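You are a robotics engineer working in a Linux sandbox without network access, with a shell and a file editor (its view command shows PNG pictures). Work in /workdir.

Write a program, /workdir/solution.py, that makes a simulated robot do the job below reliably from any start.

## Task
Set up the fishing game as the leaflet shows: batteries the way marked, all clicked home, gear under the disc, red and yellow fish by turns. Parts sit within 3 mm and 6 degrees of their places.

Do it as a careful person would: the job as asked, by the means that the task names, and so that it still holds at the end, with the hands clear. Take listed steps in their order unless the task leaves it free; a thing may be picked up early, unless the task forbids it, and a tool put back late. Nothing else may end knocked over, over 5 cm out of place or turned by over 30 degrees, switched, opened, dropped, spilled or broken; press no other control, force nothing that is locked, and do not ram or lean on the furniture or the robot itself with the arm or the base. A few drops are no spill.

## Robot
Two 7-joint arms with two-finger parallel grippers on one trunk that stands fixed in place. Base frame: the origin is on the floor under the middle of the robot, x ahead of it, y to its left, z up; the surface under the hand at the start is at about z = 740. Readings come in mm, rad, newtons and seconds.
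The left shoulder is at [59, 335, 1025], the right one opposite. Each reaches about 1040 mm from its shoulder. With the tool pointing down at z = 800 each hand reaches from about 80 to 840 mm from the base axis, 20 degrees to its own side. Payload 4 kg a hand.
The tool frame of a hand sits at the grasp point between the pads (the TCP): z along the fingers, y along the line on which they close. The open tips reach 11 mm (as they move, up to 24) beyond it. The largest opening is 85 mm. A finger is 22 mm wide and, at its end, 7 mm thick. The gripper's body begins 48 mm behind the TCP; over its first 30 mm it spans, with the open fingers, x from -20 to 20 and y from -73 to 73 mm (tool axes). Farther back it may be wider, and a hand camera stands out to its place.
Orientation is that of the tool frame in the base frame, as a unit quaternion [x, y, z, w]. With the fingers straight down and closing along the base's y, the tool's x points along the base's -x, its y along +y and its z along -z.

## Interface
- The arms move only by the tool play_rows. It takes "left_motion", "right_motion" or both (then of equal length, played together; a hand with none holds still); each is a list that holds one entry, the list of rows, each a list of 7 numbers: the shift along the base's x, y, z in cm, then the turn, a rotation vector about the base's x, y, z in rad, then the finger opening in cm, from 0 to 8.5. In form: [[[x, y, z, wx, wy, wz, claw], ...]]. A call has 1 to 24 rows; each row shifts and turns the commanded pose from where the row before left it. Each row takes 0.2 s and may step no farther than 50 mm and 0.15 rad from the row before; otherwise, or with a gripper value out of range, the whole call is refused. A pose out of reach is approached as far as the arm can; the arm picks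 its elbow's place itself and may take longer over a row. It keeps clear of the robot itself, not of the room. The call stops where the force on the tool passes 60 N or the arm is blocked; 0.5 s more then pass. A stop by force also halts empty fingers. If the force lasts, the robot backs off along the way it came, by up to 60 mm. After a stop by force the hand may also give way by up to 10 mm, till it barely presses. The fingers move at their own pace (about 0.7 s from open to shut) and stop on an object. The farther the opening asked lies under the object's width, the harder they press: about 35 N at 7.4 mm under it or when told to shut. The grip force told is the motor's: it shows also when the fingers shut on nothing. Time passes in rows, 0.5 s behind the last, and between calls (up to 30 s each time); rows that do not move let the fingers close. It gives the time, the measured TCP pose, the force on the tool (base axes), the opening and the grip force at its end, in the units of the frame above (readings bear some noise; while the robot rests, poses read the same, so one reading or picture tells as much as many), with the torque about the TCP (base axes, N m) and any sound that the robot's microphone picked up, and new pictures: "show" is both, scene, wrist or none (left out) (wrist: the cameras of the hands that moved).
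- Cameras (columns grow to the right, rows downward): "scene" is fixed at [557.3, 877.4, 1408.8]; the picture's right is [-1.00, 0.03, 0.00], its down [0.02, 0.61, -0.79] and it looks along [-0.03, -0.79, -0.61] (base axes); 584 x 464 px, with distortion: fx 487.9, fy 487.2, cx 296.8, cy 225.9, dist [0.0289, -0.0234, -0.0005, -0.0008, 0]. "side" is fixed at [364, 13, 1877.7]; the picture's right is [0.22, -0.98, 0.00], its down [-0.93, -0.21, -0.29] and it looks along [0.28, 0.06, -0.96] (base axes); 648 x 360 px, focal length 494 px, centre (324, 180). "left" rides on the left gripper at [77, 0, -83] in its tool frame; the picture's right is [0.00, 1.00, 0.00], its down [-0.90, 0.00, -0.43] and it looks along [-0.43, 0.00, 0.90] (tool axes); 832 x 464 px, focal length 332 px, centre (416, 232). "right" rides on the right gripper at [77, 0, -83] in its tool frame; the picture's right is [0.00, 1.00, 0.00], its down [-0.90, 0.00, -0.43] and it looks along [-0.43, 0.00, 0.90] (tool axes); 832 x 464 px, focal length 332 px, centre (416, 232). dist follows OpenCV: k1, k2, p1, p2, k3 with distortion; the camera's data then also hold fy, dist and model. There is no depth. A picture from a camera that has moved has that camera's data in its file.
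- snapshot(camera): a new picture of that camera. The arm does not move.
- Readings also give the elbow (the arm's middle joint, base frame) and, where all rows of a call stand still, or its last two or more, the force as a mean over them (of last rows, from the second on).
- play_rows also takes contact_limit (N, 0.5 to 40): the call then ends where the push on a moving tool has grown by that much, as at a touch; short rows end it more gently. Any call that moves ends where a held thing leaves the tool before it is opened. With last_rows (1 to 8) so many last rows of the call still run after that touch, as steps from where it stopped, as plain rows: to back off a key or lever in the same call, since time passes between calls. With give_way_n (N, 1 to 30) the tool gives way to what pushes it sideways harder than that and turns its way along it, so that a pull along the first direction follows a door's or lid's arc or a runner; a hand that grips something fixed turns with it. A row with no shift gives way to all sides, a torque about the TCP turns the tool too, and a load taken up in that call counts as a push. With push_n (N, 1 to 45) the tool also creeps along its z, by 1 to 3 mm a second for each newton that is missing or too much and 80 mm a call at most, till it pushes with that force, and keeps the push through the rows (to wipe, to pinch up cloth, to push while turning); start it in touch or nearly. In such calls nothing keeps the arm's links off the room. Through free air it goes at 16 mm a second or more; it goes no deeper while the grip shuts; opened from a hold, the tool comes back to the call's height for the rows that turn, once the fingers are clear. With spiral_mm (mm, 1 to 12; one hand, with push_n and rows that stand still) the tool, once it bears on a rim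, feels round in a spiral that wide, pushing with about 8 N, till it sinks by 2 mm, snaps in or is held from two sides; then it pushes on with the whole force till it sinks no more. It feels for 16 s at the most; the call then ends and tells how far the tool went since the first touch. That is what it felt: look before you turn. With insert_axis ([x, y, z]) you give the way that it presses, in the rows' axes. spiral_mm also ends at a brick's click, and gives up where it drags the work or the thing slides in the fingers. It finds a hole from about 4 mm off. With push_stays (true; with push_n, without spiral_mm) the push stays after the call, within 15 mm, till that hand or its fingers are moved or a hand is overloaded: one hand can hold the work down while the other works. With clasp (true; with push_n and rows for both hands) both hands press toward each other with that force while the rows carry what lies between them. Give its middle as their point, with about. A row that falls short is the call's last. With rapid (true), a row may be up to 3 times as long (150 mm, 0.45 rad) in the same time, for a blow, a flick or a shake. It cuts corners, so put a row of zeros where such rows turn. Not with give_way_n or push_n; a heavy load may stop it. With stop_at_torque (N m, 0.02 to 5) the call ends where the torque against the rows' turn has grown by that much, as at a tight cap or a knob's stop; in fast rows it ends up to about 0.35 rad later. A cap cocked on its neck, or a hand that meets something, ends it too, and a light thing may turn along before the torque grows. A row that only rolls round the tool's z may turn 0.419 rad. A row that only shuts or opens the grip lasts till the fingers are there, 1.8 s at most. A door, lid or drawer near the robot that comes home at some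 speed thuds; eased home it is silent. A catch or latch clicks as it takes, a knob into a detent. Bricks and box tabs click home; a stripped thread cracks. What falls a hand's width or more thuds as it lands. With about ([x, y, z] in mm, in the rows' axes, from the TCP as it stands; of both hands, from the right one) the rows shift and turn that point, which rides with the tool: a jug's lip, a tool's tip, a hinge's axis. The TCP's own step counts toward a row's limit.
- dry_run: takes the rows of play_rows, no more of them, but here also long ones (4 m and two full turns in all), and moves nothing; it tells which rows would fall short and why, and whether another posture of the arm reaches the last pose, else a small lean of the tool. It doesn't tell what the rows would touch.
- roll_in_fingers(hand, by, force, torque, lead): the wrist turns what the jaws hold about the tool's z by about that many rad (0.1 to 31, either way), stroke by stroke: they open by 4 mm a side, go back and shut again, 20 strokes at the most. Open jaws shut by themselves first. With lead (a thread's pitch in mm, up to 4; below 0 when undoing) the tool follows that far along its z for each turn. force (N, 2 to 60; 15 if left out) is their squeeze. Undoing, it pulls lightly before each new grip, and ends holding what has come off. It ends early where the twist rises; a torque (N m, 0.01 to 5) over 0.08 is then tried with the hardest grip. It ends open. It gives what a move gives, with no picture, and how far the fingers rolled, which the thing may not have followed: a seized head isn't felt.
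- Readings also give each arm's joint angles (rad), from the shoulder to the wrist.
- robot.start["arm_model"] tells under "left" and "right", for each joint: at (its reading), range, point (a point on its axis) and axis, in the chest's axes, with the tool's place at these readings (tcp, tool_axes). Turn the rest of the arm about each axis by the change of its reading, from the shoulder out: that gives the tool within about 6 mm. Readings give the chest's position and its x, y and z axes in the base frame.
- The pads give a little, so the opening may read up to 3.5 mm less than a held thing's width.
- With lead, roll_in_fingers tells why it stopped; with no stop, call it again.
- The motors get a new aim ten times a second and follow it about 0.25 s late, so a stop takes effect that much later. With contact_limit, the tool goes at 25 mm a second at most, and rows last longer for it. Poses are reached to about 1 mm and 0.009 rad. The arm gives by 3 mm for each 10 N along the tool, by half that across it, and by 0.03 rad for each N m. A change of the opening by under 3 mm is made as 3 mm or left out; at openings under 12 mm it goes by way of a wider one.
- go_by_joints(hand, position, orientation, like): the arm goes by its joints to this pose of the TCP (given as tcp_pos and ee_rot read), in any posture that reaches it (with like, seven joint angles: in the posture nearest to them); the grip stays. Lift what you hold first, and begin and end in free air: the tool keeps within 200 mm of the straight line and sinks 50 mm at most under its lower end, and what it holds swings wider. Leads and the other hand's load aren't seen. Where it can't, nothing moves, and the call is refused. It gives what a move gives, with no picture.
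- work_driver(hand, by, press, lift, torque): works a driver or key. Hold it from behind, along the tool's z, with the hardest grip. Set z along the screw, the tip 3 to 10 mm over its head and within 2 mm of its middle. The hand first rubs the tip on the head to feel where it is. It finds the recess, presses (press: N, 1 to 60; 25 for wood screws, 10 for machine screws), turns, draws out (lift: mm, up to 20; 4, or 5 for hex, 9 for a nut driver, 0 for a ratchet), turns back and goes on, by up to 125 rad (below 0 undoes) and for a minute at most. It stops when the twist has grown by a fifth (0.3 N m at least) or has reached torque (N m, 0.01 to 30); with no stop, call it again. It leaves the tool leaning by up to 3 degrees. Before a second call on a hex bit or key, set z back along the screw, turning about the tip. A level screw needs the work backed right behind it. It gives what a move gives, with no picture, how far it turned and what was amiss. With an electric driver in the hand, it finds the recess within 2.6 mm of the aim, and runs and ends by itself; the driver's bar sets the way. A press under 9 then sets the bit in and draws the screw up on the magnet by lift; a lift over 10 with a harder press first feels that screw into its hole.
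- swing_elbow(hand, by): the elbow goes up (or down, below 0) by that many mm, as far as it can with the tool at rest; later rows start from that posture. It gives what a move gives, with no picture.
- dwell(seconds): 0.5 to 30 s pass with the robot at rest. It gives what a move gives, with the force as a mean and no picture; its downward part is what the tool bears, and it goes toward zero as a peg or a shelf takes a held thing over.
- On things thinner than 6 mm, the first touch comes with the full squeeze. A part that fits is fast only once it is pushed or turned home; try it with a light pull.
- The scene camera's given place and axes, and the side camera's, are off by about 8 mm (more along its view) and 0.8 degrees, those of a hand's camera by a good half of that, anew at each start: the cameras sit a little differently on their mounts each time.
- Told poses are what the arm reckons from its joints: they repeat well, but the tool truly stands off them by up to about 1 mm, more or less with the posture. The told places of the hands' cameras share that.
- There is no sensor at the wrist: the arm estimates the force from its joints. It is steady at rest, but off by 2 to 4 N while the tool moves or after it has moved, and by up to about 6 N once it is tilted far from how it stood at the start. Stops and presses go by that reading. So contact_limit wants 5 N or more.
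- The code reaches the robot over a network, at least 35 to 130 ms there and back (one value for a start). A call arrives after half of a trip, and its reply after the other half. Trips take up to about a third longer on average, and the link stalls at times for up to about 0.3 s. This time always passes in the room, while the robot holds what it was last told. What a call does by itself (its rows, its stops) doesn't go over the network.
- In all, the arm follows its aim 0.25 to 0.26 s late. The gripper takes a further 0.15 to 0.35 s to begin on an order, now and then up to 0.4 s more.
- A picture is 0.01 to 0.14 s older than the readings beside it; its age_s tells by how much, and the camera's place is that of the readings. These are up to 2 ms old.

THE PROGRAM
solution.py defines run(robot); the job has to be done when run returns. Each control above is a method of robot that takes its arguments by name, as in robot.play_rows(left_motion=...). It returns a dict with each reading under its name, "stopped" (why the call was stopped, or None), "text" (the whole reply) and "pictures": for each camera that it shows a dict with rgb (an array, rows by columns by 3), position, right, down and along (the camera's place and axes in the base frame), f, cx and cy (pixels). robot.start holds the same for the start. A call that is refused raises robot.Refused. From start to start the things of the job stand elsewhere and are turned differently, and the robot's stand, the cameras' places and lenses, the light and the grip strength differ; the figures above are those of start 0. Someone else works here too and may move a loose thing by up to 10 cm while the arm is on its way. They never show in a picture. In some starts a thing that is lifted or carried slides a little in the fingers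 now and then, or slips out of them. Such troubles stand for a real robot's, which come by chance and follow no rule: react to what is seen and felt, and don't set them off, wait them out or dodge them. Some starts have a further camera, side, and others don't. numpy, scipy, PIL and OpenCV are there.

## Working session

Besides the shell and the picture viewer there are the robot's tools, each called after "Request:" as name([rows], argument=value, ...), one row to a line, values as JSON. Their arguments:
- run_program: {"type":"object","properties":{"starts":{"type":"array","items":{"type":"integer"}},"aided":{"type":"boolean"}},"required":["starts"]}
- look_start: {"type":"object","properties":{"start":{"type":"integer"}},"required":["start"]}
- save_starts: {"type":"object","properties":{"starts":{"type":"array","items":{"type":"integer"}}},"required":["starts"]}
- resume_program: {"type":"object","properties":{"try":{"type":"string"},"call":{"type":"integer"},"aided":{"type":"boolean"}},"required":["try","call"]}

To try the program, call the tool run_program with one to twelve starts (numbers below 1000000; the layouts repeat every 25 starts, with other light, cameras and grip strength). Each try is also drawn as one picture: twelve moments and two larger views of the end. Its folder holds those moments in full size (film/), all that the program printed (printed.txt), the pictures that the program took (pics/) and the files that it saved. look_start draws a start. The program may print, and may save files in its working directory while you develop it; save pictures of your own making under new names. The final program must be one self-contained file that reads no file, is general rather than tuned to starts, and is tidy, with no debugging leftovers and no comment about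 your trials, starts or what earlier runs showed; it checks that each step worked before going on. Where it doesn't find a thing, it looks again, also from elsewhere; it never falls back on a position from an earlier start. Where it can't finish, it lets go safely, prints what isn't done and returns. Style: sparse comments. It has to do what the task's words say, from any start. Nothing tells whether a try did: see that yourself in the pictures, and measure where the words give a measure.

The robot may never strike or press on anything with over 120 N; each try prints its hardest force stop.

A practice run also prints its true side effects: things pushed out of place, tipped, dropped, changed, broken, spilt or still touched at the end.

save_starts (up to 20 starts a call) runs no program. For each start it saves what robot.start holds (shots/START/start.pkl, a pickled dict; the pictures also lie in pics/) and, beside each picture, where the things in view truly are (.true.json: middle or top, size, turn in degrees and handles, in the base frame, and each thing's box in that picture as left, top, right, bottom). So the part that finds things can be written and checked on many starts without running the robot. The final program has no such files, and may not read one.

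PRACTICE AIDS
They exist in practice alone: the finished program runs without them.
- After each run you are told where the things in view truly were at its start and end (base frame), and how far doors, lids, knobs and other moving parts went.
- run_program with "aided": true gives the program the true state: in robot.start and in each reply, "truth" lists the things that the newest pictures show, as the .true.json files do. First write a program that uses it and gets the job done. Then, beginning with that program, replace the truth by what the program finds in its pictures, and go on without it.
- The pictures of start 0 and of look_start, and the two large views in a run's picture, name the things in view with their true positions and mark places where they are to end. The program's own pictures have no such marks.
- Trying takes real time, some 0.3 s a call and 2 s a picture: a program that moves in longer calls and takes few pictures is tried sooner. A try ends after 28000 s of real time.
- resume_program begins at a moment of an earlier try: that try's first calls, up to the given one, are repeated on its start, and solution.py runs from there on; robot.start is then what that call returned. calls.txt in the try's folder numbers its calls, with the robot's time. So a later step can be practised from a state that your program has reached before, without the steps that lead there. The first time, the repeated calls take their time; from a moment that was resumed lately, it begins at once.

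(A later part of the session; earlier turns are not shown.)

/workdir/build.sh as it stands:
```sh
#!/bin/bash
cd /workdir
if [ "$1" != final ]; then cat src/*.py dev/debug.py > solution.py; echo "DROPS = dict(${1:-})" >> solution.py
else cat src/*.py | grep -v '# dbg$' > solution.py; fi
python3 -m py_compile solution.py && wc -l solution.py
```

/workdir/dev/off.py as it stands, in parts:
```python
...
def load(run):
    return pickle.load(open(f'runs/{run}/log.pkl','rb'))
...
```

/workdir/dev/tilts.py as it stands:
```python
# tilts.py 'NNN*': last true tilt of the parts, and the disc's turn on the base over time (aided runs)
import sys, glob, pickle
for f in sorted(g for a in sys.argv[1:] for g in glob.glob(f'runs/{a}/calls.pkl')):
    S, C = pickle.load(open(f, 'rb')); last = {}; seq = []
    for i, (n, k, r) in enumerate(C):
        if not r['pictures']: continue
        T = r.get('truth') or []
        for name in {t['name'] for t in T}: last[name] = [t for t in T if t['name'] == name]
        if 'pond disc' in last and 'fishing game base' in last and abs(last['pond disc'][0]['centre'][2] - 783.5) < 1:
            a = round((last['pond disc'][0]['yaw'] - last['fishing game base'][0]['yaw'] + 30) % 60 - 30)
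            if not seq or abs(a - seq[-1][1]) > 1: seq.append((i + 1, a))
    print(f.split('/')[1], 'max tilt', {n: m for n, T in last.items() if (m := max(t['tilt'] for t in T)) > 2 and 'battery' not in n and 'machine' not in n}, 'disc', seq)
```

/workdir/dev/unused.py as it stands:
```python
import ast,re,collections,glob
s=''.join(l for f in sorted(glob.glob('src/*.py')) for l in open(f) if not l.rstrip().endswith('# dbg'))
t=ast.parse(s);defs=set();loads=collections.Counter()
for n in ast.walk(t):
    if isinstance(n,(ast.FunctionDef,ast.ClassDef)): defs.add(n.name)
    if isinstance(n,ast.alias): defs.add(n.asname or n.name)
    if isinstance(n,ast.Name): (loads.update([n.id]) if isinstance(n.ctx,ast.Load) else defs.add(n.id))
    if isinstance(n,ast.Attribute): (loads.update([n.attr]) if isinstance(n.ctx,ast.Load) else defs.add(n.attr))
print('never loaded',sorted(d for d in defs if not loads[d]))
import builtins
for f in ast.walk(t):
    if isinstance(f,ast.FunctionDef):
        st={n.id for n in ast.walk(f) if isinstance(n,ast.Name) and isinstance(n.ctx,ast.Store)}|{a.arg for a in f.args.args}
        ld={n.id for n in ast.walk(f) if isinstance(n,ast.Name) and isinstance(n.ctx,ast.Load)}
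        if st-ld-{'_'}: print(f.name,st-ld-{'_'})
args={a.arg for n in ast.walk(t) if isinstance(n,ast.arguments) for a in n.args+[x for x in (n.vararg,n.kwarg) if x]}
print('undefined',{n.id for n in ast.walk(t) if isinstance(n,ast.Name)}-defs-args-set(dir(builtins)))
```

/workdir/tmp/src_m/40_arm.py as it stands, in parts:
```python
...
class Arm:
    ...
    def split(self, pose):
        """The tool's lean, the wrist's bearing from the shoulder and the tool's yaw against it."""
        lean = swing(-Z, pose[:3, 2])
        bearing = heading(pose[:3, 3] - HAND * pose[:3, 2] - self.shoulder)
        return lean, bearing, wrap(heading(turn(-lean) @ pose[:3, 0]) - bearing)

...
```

```bash
cd /workdir && export OMP_NUM_THREADS=1 && for s in 820 821 822; do echo == $s; grep -E "TROUBLE|STOP|HUNT|TRUED|INJECT|DRAG" runs/041_start$s/out.txt | cut -c1-190; done; cat > dev/holder.py <<'E'
# holder.py 'NNN*': moves of the holder and the base in aided runs
import sys,pickle,glob,numpy as np
for f in sorted(g for a in sys.argv[1:] for g in glob.glob(f'runs/{a}/log.pkl')):
    L=pickle.load(open(f,'rb'));o=[];last={}
    for i,l in enumerate(L):
        for t in l['truth'] or []:
            n=t['name']
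            if n in('parts holder','fishing game base') or 'leaflet' in n:
                c=np.r_[t['centre'],t['yaw']]
                if n in last:
                    d=c-last[n][1];d[3]=(d[3]+180)%360-180
                    if abs(d).max()>5: o.append(f"{n.split()[-1]} p{last[n][0]}-{i} {d.astype(int).tolist()}")
                last[n]=i,c
    if o: print(f[5:-8],*o[:6],sep=' | ')
E
python3 dev/holder.py '03*' '04*'; python3 dev/tilts.py '041*'
```

```text
== 820
322s p45 c140 INJECT spin -4.708414645747871
504s p70 c218    STOP stopped in row 10 (left hand): the held thing left the tool; the commanded pose is now the measured one
504s p70 c218 TROUBLE in line_up the red fish has slipped out of the fingers [635.1 300.5 841.1] yaw 85 tilt 0 w 14.8
532s p74 c229   HUNT red fish [635. 300. 819.] (0s) [0.8 1. ] askew False [673.2 310.8 740. ] yaw 34 tilt 0 TRUE d[ 0.2 -0.2 -0. ] yaw 38.0 tilt 0
849s p121 c364  TRUED -5.5
922s p133 c395  TRUED -3.3
== 821
276s p42 c122 TROUBLE in take the disc is not between the fingers [566.  137.7 792.8] yaw 95 tilt 0 w 47.1
303s p46 c132   HUNT disc [566. 138. 760.] (0s) [1. 1.] askew False [608.8  99.4 740. ] yaw -11 tilt 0 TRUE d[0.8 0.4 0.5] yaw -131.0 tilt 0
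329s p52 c144 INJECT spin -3.401112310841577
431s p66 c188    STOP stopped in row 21 (left hand): the held thing left the tool; the commanded pose is now the measured one
431s p66 c188 TROUBLE in line_up the red fish has slipped out of the fingers [563.7  -3.6 851.3] yaw 55 tilt 4 w 14.7
458s p70 c198   HUNT red fish [564.  -6. 828.] (0s) [0.9 1. ] askew False [558.8  22.2 751.3] yaw -87 tilt 88 TRUE d[ 1.7  0.2 -0. ] yaw 2.0 tilt 90
480s p75 c208    STOP stopped in row 12 (left hand): the held thing left the tool; the commanded pose is now the measured one
480s p75 c208 TROUBLE in line_up the red fish has slipped out of the fingers [652.7  32.3 852.8] yaw 148 tilt 14 w 14.7
503s p79 c217   HUNT red fish [653.  32. 828.] (0s) [0.9 1. ] askew False [656.   87.2 751.4] yaw 146 tilt 88 TRUE d[1.4 0.4 0.1] yaw 56.0 tilt 90
542s p85 c234  TRUED -3.4
643s p99 c277  TRUED -2.6
760s p116 c327  TRUED -2.8
864s p129 c370  TRUED 1.2
903s p135 c387  TRUED 1.5
== 822
300s p45 c131 INJECT spin -4.5507091523365695
450s p69 c197 TROUBLE in take the red fish is not between the fingers [746.4 301.2 781.3] yaw 103 tilt 0 w 36.6
474s p73 c205   HUNT red fish [746. 302. 760.] (0s) [0.8 1. ] askew False [842.1 309.7 740. ] yaw -117 tilt 0 TRUE d[ 0.1 -0.3  0. ] yaw -119.0 tilt 0
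771s p123 c333  TRUED -4.3
034_start709 | holder p181-182 [-13, 28, 0, 13]
040_start821 | holder p115-141 [-31, -107, 0, 9] | holder p143-144 [6, -63, 0, -20]
040_start822 | holder p54-55 [-80, -20, 0, -35]
041_start820 max tilt {} disc [(145, -4), (398, -1)]
041_start821 max tilt {} disc [(149, -3), (330, 1)]
041_start822 max tilt {} disc [(136, -4), (336, -2)]
```

```bash
cd /workdir && ./build.sh final && cp solution.py tmp/final_041.py && python3 dev/unused.py; awk 'length>120' solution.py | head; ./build.sh "{'rod':1,'hub cap':0.7,'battery':0.5,'*':0.15}"
```

```text
2134 solution.py
never loaded ['_', '__init__', '__post_init__', 'run']
depth {'self'}
cells {'self'}
spots {'self'}
undefined {'refusal', 'trouble', 'problem'}
2278 solution.py
```

Request:
run_program(starts=[825,826,827,828,829,830], aided=true)

```text
start 825: the program ran to its end; ended at 1939 s after 623 calls; force stops 0; side effects: none; picture: runs/042_start825/film.png
truly, at the start (base frame, mm): fishing game base middle [660.0, 31.0, 776.0], turned -1.0 degrees; drive gear middle [548.0, -182.0, 745.0], turned 152.0 degrees; pond disc middle [531.0, 250.0, 760.0], turned -56.0 degrees; red toy fish middle [705.0, 251.0, 760.0], turned -62.0 degrees; yellow toy fish middle [750.0, 196.0, 760.0], turned -113.0 degrees; red toy fish middle [691.0, 395.0, 760.0], turned -59.0 degrees; yellow toy fish middle [539.0, 475.0, 760.0], turned -135.0 degrees; red toy fish middle [748.0, 367.0, 760.0], turned 152.0 degrees; yellow toy fish middle [849.0, 415.0, 760.0], turned 150.0 degrees; toy fishing rod middle [715.0, -208.0, 820.0], turned -88.0 degrees; toy fishing rod middle [716.0, -264.0, 820.0], turned -88.0 degrees; round battery middle [739.0, -425.0, 753.0], turned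 21.0 degrees; round battery middle [717.0, -345.0, 753.0], turned -37.0 degrees; battery cover middle [803.0, -195.0, 758.0], turned 108.0 degrees; hub cap middle [894.0, -239.0, 749.0], turned -29.0 degrees
truly, at the end (base frame, mm): fishing game base middle [660.0, 31.0, 776.0], turned -1.0 degrees; drive gear middle [677.0, 31.0, 765.0], turned 180.0 degrees; pond disc middle [618.0, 33.0, 783.0], turned -61.0 degrees; red toy fish middle [592.0, 80.0, 795.0], turned 7.0 degrees; yellow toy fish middle [565.0, 34.0, 795.0], turned -1.0 degrees; red toy fish middle [673.0, 32.0, 795.0], turned -2.0 degrees; yellow toy fish middle [646.0, 80.0, 795.0], turned 1.0 degrees; red toy fish middle [591.0, -13.0, 795.0], turned -2.0 degrees; yellow toy fish middle [645.0, -15.0, 795.0], turned 126.0 degrees; toy fishing rod middle [765.0, 91.0, 830.0], turned -9.0 degrees; toy fishing rod middle [813.0, -11.0, 757.0], turned 100.0 degrees; round battery middle [751.0, 45.0, 773.0], turned -1.0 degrees; round battery middle [750.0, 15.0, 773.0], turned -2.0 degrees; battery cover middle [750.0, 30.0, 786.0], turned -1.0 degrees; hub cap middle [618.0, 32.0, 814.0], turned 161.0 degrees; parts holder middle [664.0, -238.0, 760.0], turned -88.0 degrees
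Trying again: the battery has slipped out of the fingers.
Trying again: the battery has slipped out of the fingers.
Trying again: the disc is not between the fingers.
Trying again: the hub cap has slipped out of the fingers.
The hub cap does not sit in its place.
Trying again: the rod has slipped out of the fingers.
Trying again: the rod has slipped out of the fingers.
The rod does not sit in its place.
Trying again: no hand can take the rod.
Trying again: no hand can take the rod.
Trying again: no hand can take the rod.
Trying again: no hand can take the rod.
Trying again: no hand can take the rod.
Trying again: no hand can take the rod.
Trying again: no hand can take the rod.
Trying again: no hand can take the rod.
Trying again: no hand can take the rod.
Trying again: no hand can take the rod.
Trying again: no hand can take the rod.
Trying again: no hand can take the rod.
Trying again: no hand can take the rod.
Stopped: gave up. Not fitted: rod.

start 826: the program ran to its end; ended at 1623 s after 653 calls; force stops 0; side effects: none; picture: runs/042_start826/film.png
truly, at the start (base frame, mm): fishing game base middle [425.0, -30.0, 776.0], turned 4.0 degrees; drive gear middle [779.0, -278.0, 745.0], turned 59.0 degrees; pond disc middle [498.0, 216.0, 760.0], turned -18.0 degrees; red toy fish middle [727.0, 116.0, 760.0], turned 31.0 degrees; yellow toy fish middle [723.0, 201.0, 760.0], turned -73.0 degrees; red toy fish middle [799.0, 157.0, 760.0], turned -180.0 degrees; yellow toy fish middle [592.0, 365.0, 760.0], turned 138.0 degrees; red toy fish middle [564.0, 455.0, 760.0], turned 88.0 degrees; yellow toy fish middle [696.0, 297.0, 760.0], turned -164.0 degrees; toy fishing rod middle [579.0, -242.0, 820.0], turned -124.0 degrees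; toy fishing rod middle [548.0, -289.0, 820.0], turned -124.0 degrees; round battery middle [714.0, -66.0, 753.0], turned -11.0 degrees; round battery middle [775.0, -172.0, 753.0], turned -87.0 degrees; battery cover middle [854.0, -406.0, 758.0], turned 171.0 degrees; hub cap middle [589.0, -391.0, 749.0], turned -54.0 degrees; parts holder middle [520.0, -237.0, 760.0], turned -124.0 degrees
truly, at the end (base frame, mm): fishing game base middle [425.0, -30.0, 776.0], turned 4.0 degrees; drive gear middle [441.0, -29.0, 765.0], turned -86.0 degrees; pond disc middle [383.0, -33.0, 783.0], turned 5.0 degrees; red toy fish middle [352.0, 11.0, 795.0], turned 7.0 degrees; yellow toy fish middle [406.0, 17.0, 795.0], turned 2.0 degrees; red toy fish middle [360.0, -82.0, 795.0], turned 7.0 degrees; yellow toy fish middle [413.0, -77.0, 795.0], turned 4.0 degrees; red toy fish middle [437.0, -29.0, 795.0], turned 2.0 degrees; yellow toy fish middle [329.0, -38.0, 795.0], turned 6.0 degrees; toy fishing rod middle [534.0, -89.0, 830.0], turned 12.0 degrees; toy fishing rod middle [525.0, 38.0, 830.0], turned 24.0 degrees; round battery middle [516.0, -39.0, 773.0], turned 5.0 degrees; round battery middle [513.0, -9.0, 773.0], turned 4.0 degrees; battery cover middle [514.0, -24.0, 786.0], turned -176.0 degrees; hub cap middle [383.0, -33.0, 814.0], turned 165.0 degrees; parts holder middle [520.0, -237.0, 760.0], turned -124.0 degrees
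Trying again: the battery has slipped out of the fingers.
Trying again: the disc has slipped out of the fingers.
Trying again: the hub cap has slipped out of the fingers.
Trying again: the fingers did not close on the hub cap.
Trying again: the yellow fish has slipped out of the fingers.
Trying again: the yellow fish cannot be lined up as it is held.
Trying again: the rod has slipped out of the fingers.
Trying again: the rod has slipped out of the fingers.

start 827: the program ran to its end; ended at 1381 s after 558 calls; force stops 0; side effects: none; picture: runs/042_start827/film.png
truly, at the start (base frame, mm): fishing game base middle [528.0, -94.0, 776.0], turned -90.0 degrees; drive gear middle [699.0, -411.0, 745.0], turned 161.0 degrees; pond disc middle [574.0, 152.0, 760.0], turned 88.0 degrees; red toy fish middle [782.0, -180.0, 760.0], turned -39.0 degrees; yellow toy fish middle [829.0, 141.0, 760.0], turned -78.0 degrees; red toy fish middle [722.0, 60.0, 760.0], turned -51.0 degrees; yellow toy fish middle [483.0, 266.0, 760.0], turned 7.0 degrees; red toy fish middle [575.0, 350.0, 760.0], turned -119.0 degrees; yellow toy fish middle [747.0, 140.0, 760.0], turned -58.0 degrees; toy fishing rod middle [682.0, -274.0, 820.0], turned -89.0 degrees; toy fishing rod middle [684.0, -330.0, 820.0], turned -89.0 degrees; round battery middle [629.0, -461.0, 753.0], turned 162.0 degrees; round battery middle [692.0, -199.0, 753.0], turned 60.0 degrees; battery cover middle [342.0, -304.0, 758.0], turned -89.0 degrees; hub cap middle [484.0, -320.0, 749.0], turned -177.0 degrees; parts holder middle [631.0, -303.0, 760.0], turned -89.0 degrees
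truly, at the end (base frame, mm): fishing game base middle [528.0, -94.0, 776.0], turned -90.0 degrees; drive gear middle [528.0, -109.0, 765.0], turned 179.0 degrees; pond disc middle [528.0, -52.0, 783.0], turned 91.0 degrees; red toy fish middle [481.0, -25.0, 795.0], turned -90.0 degrees; yellow toy fish middle [483.0, -80.0, 795.0], turned -93.0 degrees; red toy fish middle [574.0, -24.0, 795.0], turned -86.0 degrees; yellow toy fish middle [575.0, -78.0, 795.0], turned -90.0 degrees; red toy fish middle [530.0, -106.0, 795.0], turned -93.0 degrees; yellow toy fish middle [527.0, 3.0, 795.0], turned -90.0 degrees; toy fishing rod middle [462.0, -200.0, 830.0], turned -41.0 degrees; toy fishing rod middle [591.0, -200.0, 830.0], turned -13.0 degrees; round battery middle [543.0, -184.0, 773.0], turned -90.0 degrees; round battery middle [513.0, -184.0, 773.0], turned -89.0 degrees; battery cover middle [528.0, -184.0, 786.0], turned -90.0 degrees; hub cap middle [528.0, -52.0, 814.0], turned 177.0 degrees; parts holder middle [631.0, -304.0, 760.0], turned -89.0 degrees
Trying again: the battery has slipped out of the fingers.
Trying again: the gear has slipped out of the fingers.
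Trying again: the disc is not between the fingers.
Trying again: the hub cap has slipped out of the fingers.
Trying again: the rod has slipped out of the fingers.
Trying again: the rod has slipped out of the fingers.
The rod does not sit in its place.
The rod does not sit in its place.

start 828: the program ran to its end; ended at 1236 s after 491 calls; force stops 0; side effects: none; picture: runs/042_start828/film.png
truly, at the start (base frame, mm): fishing game base middle [465.0, -192.0, 776.0], turned 14.0 degrees; drive gear middle [662.0, -123.0, 745.0], turned 75.0 degrees; pond disc middle [404.0, 84.0, 760.0], turned -156.0 degrees; red toy fish middle [777.0, -76.0, 760.0], turned 116.0 degrees; yellow toy fish middle [719.0, 29.0, 760.0], turned -134.0 degrees; red toy fish middle [787.0, 176.0, 760.0], turned 96.0 degrees; yellow toy fish middle [433.0, 234.0, 760.0], turned -54.0 degrees; red toy fish middle [506.0, 241.0, 760.0], turned -47.0 degrees; yellow toy fish middle [721.0, 259.0, 760.0], turned -48.0 degrees; toy fishing rod middle [665.0, -374.0, 820.0], turned -85.0 degrees; toy fishing rod middle [670.0, -430.0, 820.0], turned -85.0 degrees; round battery middle [727.0, -253.0, 753.0], turned -26.0 degrees; round battery middle [650.0, -12.0, 753.0], turned -52.0 degrees; battery cover middle [677.0, -514.0, 758.0], turned -95.0 degrees; hub cap middle [901.0, -389.0, 749.0], turned 128.0 degrees; parts holder middle [616.0, -406.0, 760.0], turned -85.0 degrees
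truly, at the end (base frame, mm): fishing game base middle [465.0, -192.0, 776.0], turned 14.0 degrees; drive gear middle [480.0, -189.0, 765.0], turned 12.0 degrees; pond disc middle [424.0, -202.0, 783.0], turned 136.0 degrees; red toy fish middle [410.0, -254.0, 795.0], turned 14.0 degrees; yellow toy fish middle [462.0, -241.0, 795.0], turned 16.0 degrees; red toy fish middle [385.0, -165.0, 795.0], turned 12.0 degrees; yellow toy fish middle [372.0, -217.0, 795.0], turned 14.0 degrees; red toy fish middle [476.0, -188.0, 795.0], turned 17.0 degrees; yellow toy fish middle [437.0, -150.0, 795.0], turned 18.0 degrees; toy fishing rod middle [580.0, -231.0, 830.0], turned -11.0 degrees; toy fishing rod middle [550.0, -107.0, 830.0], turned 21.0 degrees; round battery middle [556.0, -185.0, 773.0], turned 15.0 degrees; round battery middle [548.0, -156.0, 773.0], turned 13.0 degrees; battery cover middle [552.0, -170.0, 786.0], turned 14.0 degrees; hub cap middle [424.0, -202.0, 814.0], turned 58.0 degrees; parts holder middle [616.0, -406.0, 760.0], turned -85.0 degrees
Trying again: the battery is not between the fingers.
Trying again: the battery has slipped out of the fingers.
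The battery does not sit in its place.
Trying again: the hub cap has slipped out of the fingers.
Trying again: the rod has slipped out of the fingers.
Trying again: no hand can take the rod.
Trying again: the rod has slipped out of the fingers.

start 829: the program ran to its end; ended at 1434 s after 598 calls; force stops 0; side effects: none; picture: runs/042_start829/film.png
truly, at the start (base frame, mm): fishing game base middle [503.0, -81.0, 776.0], turned 7.0 degrees; drive gear middle [645.0, -386.0, 745.0], turned -136.0 degrees; pond disc middle [463.0, 170.0, 760.0], turned -100.0 degrees; red toy fish middle [792.0, -44.0, 760.0], turned -91.0 degrees; yellow toy fish middle [715.0, 79.0, 760.0], turned -21.0 degrees; red toy fish middle [651.0, 269.0, 760.0], turned 109.0 degrees; yellow toy fish middle [458.0, 310.0, 760.0], turned -170.0 degrees; red toy fish middle [705.0, 295.0, 760.0], turned -85.0 degrees; yellow toy fish middle [656.0, 390.0, 760.0], turned 119.0 degrees; toy fishing rod middle [640.0, -246.0, 820.0], turned -90.0 degrees; toy fishing rod middle [640.0, -302.0, 820.0], turned -90.0 degrees; round battery middle [465.0, -269.0, 753.0], turned -74.0 degrees; round battery middle [614.0, -482.0, 753.0], turned -16.0 degrees; battery cover middle [536.0, -518.0, 758.0], turned -1.0 degrees; hub cap middle [706.0, -340.0, 749.0], turned -92.0 degrees; parts holder middle [589.0, -274.0, 760.0], turned -90.0 degrees
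truly, at the end (base frame, mm): fishing game base middle [503.0, -81.0, 776.0], turned 7.0 degrees; drive gear middle [519.0, -79.0, 765.0], turned -86.0 degrees; pond disc middle [461.0, -85.0, 783.0], turned -113.0 degrees; red toy fish middle [428.0, -42.0, 795.0], turned 10.0 degrees; yellow toy fish middle [407.0, -92.0, 795.0], turned 12.0 degrees; red toy fish middle [440.0, -134.0, 795.0], turned 4.0 degrees; yellow toy fish middle [482.0, -35.0, 795.0], turned 9.0 degrees; red toy fish middle [514.0, -79.0, 795.0], turned 9.0 degrees; yellow toy fish middle [494.0, -129.0, 795.0], turned 8.0 degrees; toy fishing rod middle [599.0, -8.0, 830.0], turned 0.0 degrees; toy fishing rod middle [614.0, -134.0, 830.0], turned 16.0 degrees; round battery middle [594.0, -85.0, 773.0], turned 6.0 degrees; round battery middle [590.0, -55.0, 773.0], turned 7.0 degrees; battery cover middle [592.0, -70.0, 786.0], turned 7.0 degrees; hub cap middle [461.0, -85.0, 814.0], turned -26.0 degrees; parts holder middle [588.0, -275.0, 760.0], turned -89.0 degrees
Trying again: the battery has slipped out of the fingers.
Trying again: the battery has slipped out of the fingers.
Trying again: the disc has slipped out of the fingers.
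Trying again: the red fish has slipped out of the fingers.
Trying again: the yellow fish has slipped out of the fingers.
Trying again: the yellow fish has slipped out of the fingers.
Trying again: the rod has slipped out of the fingers.
Trying again: the rod has slipped out of the fingers.

start 830: the program ran to its end; ended at 1070 s after 443 calls; force stops 0; side effects: none; picture: runs/042_start830/film.png
truly, at the start (base frame, mm): fishing game base middle [622.0, -79.0, 776.0], turned -87.0 degrees; drive gear middle [455.0, -88.0, 745.0], turned 43.0 degrees; pond disc middle [500.0, 208.0, 760.0], turned -71.0 degrees; red toy fish middle [765.0, 112.0, 760.0], turned -147.0 degrees; yellow toy fish middle [714.0, 163.0, 760.0], turned -83.0 degrees; red toy fish middle [673.0, 216.0, 760.0], turned -82.0 degrees; yellow toy fish middle [516.0, 400.0, 760.0], turned -16.0 degrees; red toy fish middle [609.0, 362.0, 760.0], turned -99.0 degrees; yellow toy fish middle [766.0, 310.0, 760.0], turned 174.0 degrees; toy fishing rod middle [671.0, -268.0, 820.0], turned -90.0 degrees; toy fishing rod middle [672.0, -324.0, 820.0], turned -90.0 degrees; round battery middle [460.0, -27.0, 753.0], turned -95.0 degrees; round battery middle [784.0, -320.0, 753.0], turned 26.0 degrees; battery cover middle [553.0, -410.0, 758.0], turned 123.0 degrees; hub cap middle [749.0, -486.0, 749.0], turned 6.0 degrees; parts holder middle [620.0, -296.0, 760.0], turned -90.0 degrees
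truly, at the end (base frame, mm): fishing game base middle [622.0, -79.0, 776.0], turned -87.0 degrees; drive gear middle [623.0, -94.0, 765.0], turned 4.0 degrees; pond disc middle [620.0, -37.0, 783.0], turned -87.0 degrees; red toy fish middle [573.0, -13.0, 795.0], turned -82.0 degrees; yellow toy fish middle [668.0, -62.0, 795.0], turned -82.0 degrees; red toy fish middle [624.0, -91.0, 795.0], turned -84.0 degrees; yellow toy fish middle [617.0, 17.0, 795.0], turned -85.0 degrees; red toy fish middle [666.0, -8.0, 795.0], turned -96.0 degrees; yellow toy fish middle [576.0, -66.0, 795.0], turned -92.0 degrees; toy fishing rod middle [689.0, -179.0, 830.0], turned -90.0 degrees; toy fishing rod middle [566.0, -185.0, 830.0], turned 125.0 degrees; round battery middle [612.0, -170.0, 773.0], turned -87.0 degrees; round battery middle [642.0, -168.0, 773.0], turned -87.0 degrees; battery cover middle [627.0, -169.0, 786.0], turned 93.0 degrees; hub cap middle [620.0, -37.0, 814.0], turned 13.0 degrees; parts holder middle [620.0, -296.0, 760.0], turned -90.0 degrees
Trying again: the battery has slipped out of the fingers.
Trying again: the hub cap has slipped out of the fingers.
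Trying again: the rod has slipped out of the fingers.
The rod does not sit in its place.
Trying again: the rod has slipped out of the fingers.
```

```bash
cd /workdir && export OMP_NUM_THREADS=1; python3 dev/holder.py '042*'; n=$(grep -n "INJECT rod" runs/042_start825/out.txt | tail -1 | cut -d: -f1); tail -n +$n runs/042_start825/out.txt | head -52 | cut -c1-235
```

```text
1291s p189 c530 INJECT rod
1296s p189 c532 TROUBLE in line_up the rod has slipped out of the fingers [762.6 -54.1 867.7] yaw -92 tilt 50 w 3.7
1301s p190 c534    scene +rod[815. -12. 766.]t90
1313s p192 c538    scene +rod[804. -12. 766.]t90
1323s p193 c541  in_place False rod [0, 0, 0, 0, 0, 0, -1, 0]
1344s p196 c548   HUNT rod [763. -34. 830.] (16s) 0.92 askew False [747.1 -20.1 777.2] yaw 105 tilt 104 TRUE d[1.2 0.4 2.7] yaw 100.0 tilt 104
1344s p196 c548   plan rod 17.3 (2.2s) right w 5 [863.1  -5.3 766.9] yaw -173 tilt 30 -> TABLE [442.  -32.4 765.1] yaw 135 tilt 45 | thing [747.1 -20.1 777.2] yaw 105 tilt 104 TRUE d[1.2 0.4 2.7] yaw 100.0 tilt 104
1369s p197 c550   plan rod 16.9 (2.0s) right w 5 [863.1  -5.3 766.9] yaw -173 tilt 30 -> TABLE [442.  -32.4 765.1] yaw 135 tilt 45 | thing [747.1 -20.1 777.2] yaw 105 tilt 104 TRUE d[1.2 0.4 2.7] yaw 100.0 tilt 104
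1374s p198 c552   plan rod 16.9 (2.1s) right w 5 [863.1  -5.3 766.9] yaw -173 tilt 30 -> TABLE [442.  -32.4 765.1] yaw 135 tilt 45 | thing [747.1 -20.1 777.2] yaw 105 tilt 104 TRUE d[1.2 0.4 2.7] yaw 100.0 tilt 104
1374s p198 c552   plan rod 19.9 (2.1s) right w 5 [863.1  -5.3 766.9] yaw -173 tilt 30 -> TABLE [442.  -32.4 765.1] yaw 135 tilt 45 | thing [747.1 -20.1 777.2] yaw 105 tilt 104 TRUE d[1.2 0.4 2.7] yaw 100.0 tilt 104
1374s p198 c552   plan rod 22.9 (2.2s) right w 5 [863.1  -5.3 766.9] yaw -173 tilt 30 -> TABLE [442.  -32.4 765.1] yaw 135 tilt 45 | thing [747.1 -20.1 777.2] yaw 105 tilt 104 TRUE d[1.2 0.4 2.7] yaw 100.0 tilt 104
1374s p198 c552   plan rod 25.9 (2.2s) right w 5 [863.1  -5.3 766.9] yaw -173 tilt 30 -> TABLE [442.  -32.4 765.1] yaw 135 tilt 45 | thing [747.1 -20.1 777.2] yaw 105 tilt 104 TRUE d[1.2 0.4 2.7] yaw 100.0 tilt 104
1374s p198 c552   plan rod 28.9 (2.2s) right w 5 [863.1  -5.3 766.9] yaw -173 tilt 30 -> TABLE [442.  -32.4 765.1] yaw 135 tilt 45 | thing [747.1 -20.1 777.2] yaw 105 tilt 104 TRUE d[1.2 0.4 2.7] yaw 100.0 tilt 104
1374s p198 c552   plan rod 31.9 (2.2s) right w 5 [863.1  -5.3 766.9] yaw -173 tilt 30 -> TABLE [442.  -32.4 765.1] yaw 135 tilt 45 | thing [747.1 -20.1 777.2] yaw 105 tilt 104 TRUE d[1.2 0.4 2.7] yaw 100.0 tilt 104
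1374s p198 c552   plan rod 34.9 (2.3s) right w 5 [863.1  -5.3 766.9] yaw -173 tilt 30 -> TABLE [442.  -32.4 765.1] yaw 135 tilt 45 | thing [747.1 -20.1 777.2] yaw 105 tilt 104 TRUE d[1.2 0.4 2.7] yaw 100.0 tilt 104
1374s p198 c552   plan rod 37.9 (2.3s) right w 5 [863.1  -5.3 766.9] yaw -173 tilt 30 -> TABLE [442.  -32.4 765.1] yaw 135 tilt 45 | thing [747.1 -20.1 777.2] yaw 105 tilt 104 TRUE d[1.2 0.4 2.7] yaw 100.0 tilt 104
1374s p198 c552   plan rod 40.9 (2.3s) right w 5 [863.1  -5.3 766.9] yaw -173 tilt 30 -> TABLE [442.  -32.4 765.1] yaw 135 tilt 45 | thing [747.1 -20.1 777.2] yaw 105 tilt 104 TRUE d[1.2 0.4 2.7] yaw 100.0 tilt 104
1374s p198 c552   plan rod 43.9 (2.3s) right w 5 [863.1  -5.3 766.9] yaw -173 tilt 30 -> TABLE [442.  -32.4 765.1] yaw 135 tilt 45 | thing [747.1 -20.1 777.2] yaw 105 tilt 104 TRUE d[1.2 0.4 2.7] yaw 100.0 tilt 104
1374s p198 c552 TROUBLE in approach no hand can take the rod [863.2  -4.9 822.2] yaw -173 tilt 30 w 18.3
1403s p199 c555   plan rod 46.9 (2.3s) right w 5 [862.7  -5.8 766.9] yaw -173 tilt 30 -> TABLE [442.  -32.4 765.1] yaw 135 tilt 45 | thing [746.7 -20.4 777.2] yaw 105 tilt 104 TRUE d[0.8 0.  2.7] yaw 100.0 tilt 104
1409s p200 c557   plan rod 46.9 (2.3s) right w 5 [862.7  -5.8 766.9] yaw -173 tilt 30 -> TABLE [442.  -32.4 765.1] yaw 135 tilt 45 | thing [746.7 -20.4 777.2] yaw 105 tilt 104 TRUE d[0.8 0.  2.7] yaw 100.0 tilt 104
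1409s p200 c557   plan rod 49.9 (2.3s) right w 5 [862.7  -5.8 766.9] yaw -173 tilt 30 -> TABLE [442.  -32.4 765.1] yaw 135 tilt 45 | thing [746.7 -20.4 777.2] yaw 105 tilt 104 TRUE d[0.8 0.  2.7] yaw 100.0 tilt 104
1409s p200 c557   plan rod 52.9 (2.4s) right w 5 [862.7  -5.8 766.9] yaw -173 tilt 30 -> TABLE [442.  -32.4 765.1] yaw 135 tilt 45 | thing [746.7 -20.4 777.2] yaw 105 tilt 104 TRUE d[0.8 0.  2.7] yaw 100.0 tilt 104
1409s p200 c557   plan rod 55.9 (2.4s) right w 5 [862.7  -5.8 766.9] yaw -173 tilt 30 -> TABLE [442.  -32.4 765.1] yaw 135 tilt 45 | thing [746.7 -20.4 777.2] yaw 105 tilt 104 TRUE d[0.8 0.  2.7] yaw 100.0 tilt 104
1409s p200 c557   plan rod 58.9 (2.4s) right w 5 [862.7  -5.8 766.9] yaw -173 tilt 30 -> TABLE [442.  -32.4 765.1] yaw 135 tilt 45 | thing [746.7 -20.4 777.2] yaw 105 tilt 104 TRUE d[0.8 0.  2.7] yaw 100.0 tilt 104
1409s p200 c557   plan rod 61.9 (2.4s) right w 5 [862.7  -5.8 766.9] yaw -173 tilt 30 -> TABLE [442.  -32.4 765.1] yaw 135 tilt 45 | thing [746.7 -20.4 777.2] yaw 105 tilt 104 TRUE d[0.8 0.  2.7] yaw 100.0 tilt 104
1409s p200 c557   plan rod 64.9 (2.4s) right w 5 [862.7  -5.8 766.9] yaw -173 tilt 30 -> TABLE [442.  -32.4 765.1] yaw 135 tilt 45 | thing [746.7 -20.4 777.2] yaw 105 tilt 104 TRUE d[0.8 0.  2.7] yaw 100.0 tilt 104
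1409s p200 c557   plan rod 67.9 (2.5s) right w 5 [862.7  -5.8 766.9] yaw -173 tilt 30 -> TABLE [442.  -32.4 765.1] yaw 135 tilt 45 | thing [746.7 -20.4 777.2] yaw 105 tilt 104 TRUE d[0.8 0.  2.7] yaw 100.0 tilt 104
1409s p200 c557   plan rod 70.9 (2.5s) right w 5 [862.7  -5.8 766.9] yaw -173 tilt 30 -> TABLE [442.  -32.4 765.1] yaw 135 tilt 45 | thing [746.7 -20.4 777.2] yaw 105 tilt 104 TRUE d[0.8 0.  2.7] yaw 100.0 tilt 104
1409s p200 c557   plan rod 73.9 (2.6s) right w 5 [862.7  -5.8 766.9] yaw -173 tilt 30 -> TABLE [442.  -32.4 765.1] yaw 135 tilt 45 | thing [746.7 -20.4 777.2] yaw 105 tilt 104 TRUE d[0.8 0.  2.7] yaw 100.0 tilt 104
1409s p200 c557   plan rod 76.9 (2.6s) right w 5 [862.7  -5.8 766.9] yaw -173 tilt 30 -> TABLE [442.  -32.4 765.1] yaw 135 tilt 45 | thing [746.7 -20.4 777.2] yaw 105 tilt 104 TRUE d[0.8 0.  2.7] yaw 100.0 tilt 104
1409s p200 c557 TROUBLE in approach no hand can take the rod [862.7  -6.1 821.8] yaw -173 tilt 30 w 17.7
1442s p201 c560   plan rod 79.8 (2.5s) right w 5 [861.2  -5.8 766.8] yaw -173 tilt 30 -> TABLE [442.  -32.4 765.1] yaw 135 tilt 45 | thing [745.2 -20.6 777.2] yaw 105 tilt 104 TRUE d[-0.7 -0.1  2.7] yaw 100.0 tilt 104
1448s p202 c562   plan rod 79.8 (2.6s) right w 5 [861.2  -5.8 766.8] yaw -173 tilt 30 -> TABLE [442.  -32.4 765.1] yaw 135 tilt 45 | thing [745.2 -20.6 777.2] yaw 105 tilt 104 TRUE d[-0.7 -0.1  2.7] yaw 100.0 tilt 104
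1448s p202 c562   plan rod 82.8 (2.6s) right w 5 [861.2  -5.8 766.8] yaw -173 tilt 30 -> TABLE [442.  -32.4 765.1] yaw 135 tilt 45 | thing [745.2 -20.6 777.2] yaw 105 tilt 104 TRUE d[-0.7 -0.1  2.7] yaw 100.0 tilt 104
1448s p202 c562   plan rod 85.8 (2.5s) right w 5 [861.2  -5.8 766.8] yaw -173 tilt 30 -> TABLE [442.  -32.4 765.1] yaw 135 tilt 45 | thing [745.2 -20.6 777.2] yaw 105 tilt 104 TRUE d[-0.7 -0.1  2.7] yaw 100.0 tilt 104
1448s p202 c562   plan rod 88.8 (2.6s) right w 5 [861.2  -5.8 766.8] yaw -173 tilt 30 -> TABLE [442.  -32.4 765.1] yaw 135 tilt 45 | thing [745.2 -20.6 777.2] yaw 105 tilt 104 TRUE d[-0.7 -0.1  2.7] yaw 100.0 tilt 104
1448s p202 c562   plan rod 91.8 (2.7s) right w 5 [861.2  -5.8 766.8] yaw -173 tilt 30 -> TABLE [442.  -32.4 765.1] yaw 135 tilt 45 | thing [745.2 -20.6 777.2] yaw 105 tilt 104 TRUE d[-0.7 -0.1  2.7] yaw 100.0 tilt 104
1448s p202 c562   plan rod 94.8 (2.7s) right w 5 [861.2  -5.8 766.8] yaw -173 tilt 30 -> TABLE [442.  -32.4 765.1] yaw 135 tilt 45 | thing [745.2 -20.6 777.2] yaw 105 tilt 104 TRUE d[-0.7 -0.1  2.7] yaw 100.0 tilt 104
1448s p202 c562   plan rod 97.8 (2.7s) right w 5 [861.2  -5.8 766.8] yaw -173 tilt 30 -> TABLE [442.  -32.4 765.1] yaw 135 tilt 45 | thing [745.2 -20.6 777.2] yaw 105 tilt 104 TRUE d[-0.7 -0.1  2.7] yaw 100.0 tilt 104
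1448s p202 c562   plan rod 100.8 (2.7s) right w 5 [861.2  -5.8 766.8] yaw -173 tilt 30 -> TABLE [442.  -32.4 765.1] yaw 135 tilt 45 | thing [745.2 -20.6 777.2] yaw 105 tilt 104 TRUE d[-0.7 -0.1  2.7] yaw 100.0 tilt 104
1448s p202 c562   plan rod 103.8 (2.7s) right w 5 [861.2  -5.8 766.8] yaw -173 tilt 30 -> TABLE [442.  -32.4 765.1] yaw 135 tilt 45 | thing [745.2 -20.6 777.2] yaw 105 tilt 104 TRUE d[-0.7 -0.1  2.7] yaw 100.0 tilt 104
1448s p202 c562   plan rod 106.8 (2.7s) right w 5 [861.2  -5.8 766.8] yaw -173 tilt 30 -> TABLE [442.  -32.4 765.1] yaw 135 tilt 45 | thing [745.2 -20.6 777.2] yaw 105 tilt 104 TRUE d[-0.7 -0.1  2.7] yaw 100.0 tilt 104
1448s p202 c562   plan rod 109.8 (2.8s) right w 5 [861.2  -5.8 766.8] yaw -173 tilt 30 -> TABLE [442.  -32.4 765.1] yaw 135 tilt 45 | thing [745.2 -20.6 777.2] yaw 105 tilt 104 TRUE d[-0.7 -0.1  2.7] yaw 100.0 tilt 104
1448s p202 c562 TROUBLE in approach no hand can take the rod [861.5  -5.7 821.8] yaw -173 tilt 30 w 18.3
1484s p203 c565   plan rod 112.8 (2.7s) right w 5 [861.8  -6.1 766.8] yaw -173 tilt 30 -> TABLE [442.  -32.4 765.1] yaw 135 tilt 45 | thing [745.7 -20.7 777.2] yaw 105 tilt 104 TRUE d[-0.1 -0.3  2.7] yaw 100.0 tilt 104
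1491s p204 c567   plan rod 112.8 (2.8s) right w 5 [861.8  -6.1 766.8] yaw -173 tilt 30 -> TABLE [442.  -32.4 765.1] yaw 135 tilt 45 | thing [745.7 -20.7 777.2] yaw 105 tilt 104 TRUE d[-0.1 -0.3  2.7] yaw 100.0 tilt 104
1491s p204 c567   plan rod 115.8 (2.8s) right w 5 [861.8  -6.1 766.8] yaw -173 tilt 30 -> TABLE [442.  -32.4 765.1] yaw 135 tilt 45 | thing [745.7 -20.7 777.2] yaw 105 tilt 104 TRUE d[-0.1 -0.3  2.7] yaw 100.0 tilt 104
1491s p204 c567   plan rod 118.8 (2.8s) right w 5 [861.8  -6.1 766.8] yaw -173 tilt 30 -> TABLE [442.  -32.4 765.1] yaw 135 tilt 45 | thing [745.7 -20.7 777.2] yaw 105 tilt 104 TRUE d[-0.1 -0.3  2.7] yaw 100.0 tilt 104
1491s p204 c567   plan rod 121.8 (2.8s) right w 5 [861.8  -6.1 766.8] yaw -173 tilt 30 -> TABLE [442.  -32.4 765.1] yaw 135 tilt 45 | thing [745.7 -20.7 777.2] yaw 105 tilt 104 TRUE d[-0.1 -0.3  2.7] yaw 100.0 tilt 104
1491s p204 c567   plan rod 124.8 (2.9s) right w 5 [861.8  -6.1 766.8] yaw -173 tilt 30 -> TABLE [442.  -32.4 765.1] yaw 135 tilt 45 | thing [745.7 -20.7 777.2] yaw 105 tilt 104 TRUE d[-0.1 -0.3  2.7] yaw 100.0 tilt 104
1491s p204 c567   plan rod 127.8 (2.9s) right w 5 [861.8  -6.1 766.8] yaw -173 tilt 30 -> TABLE [442.  -32.4 765.1] yaw 135 tilt 45 | thing [745.7 -20.7 777.2] yaw 105 tilt 104 TRUE d[-0.1 -0.3  2.7] yaw 100.0 tilt 104
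```

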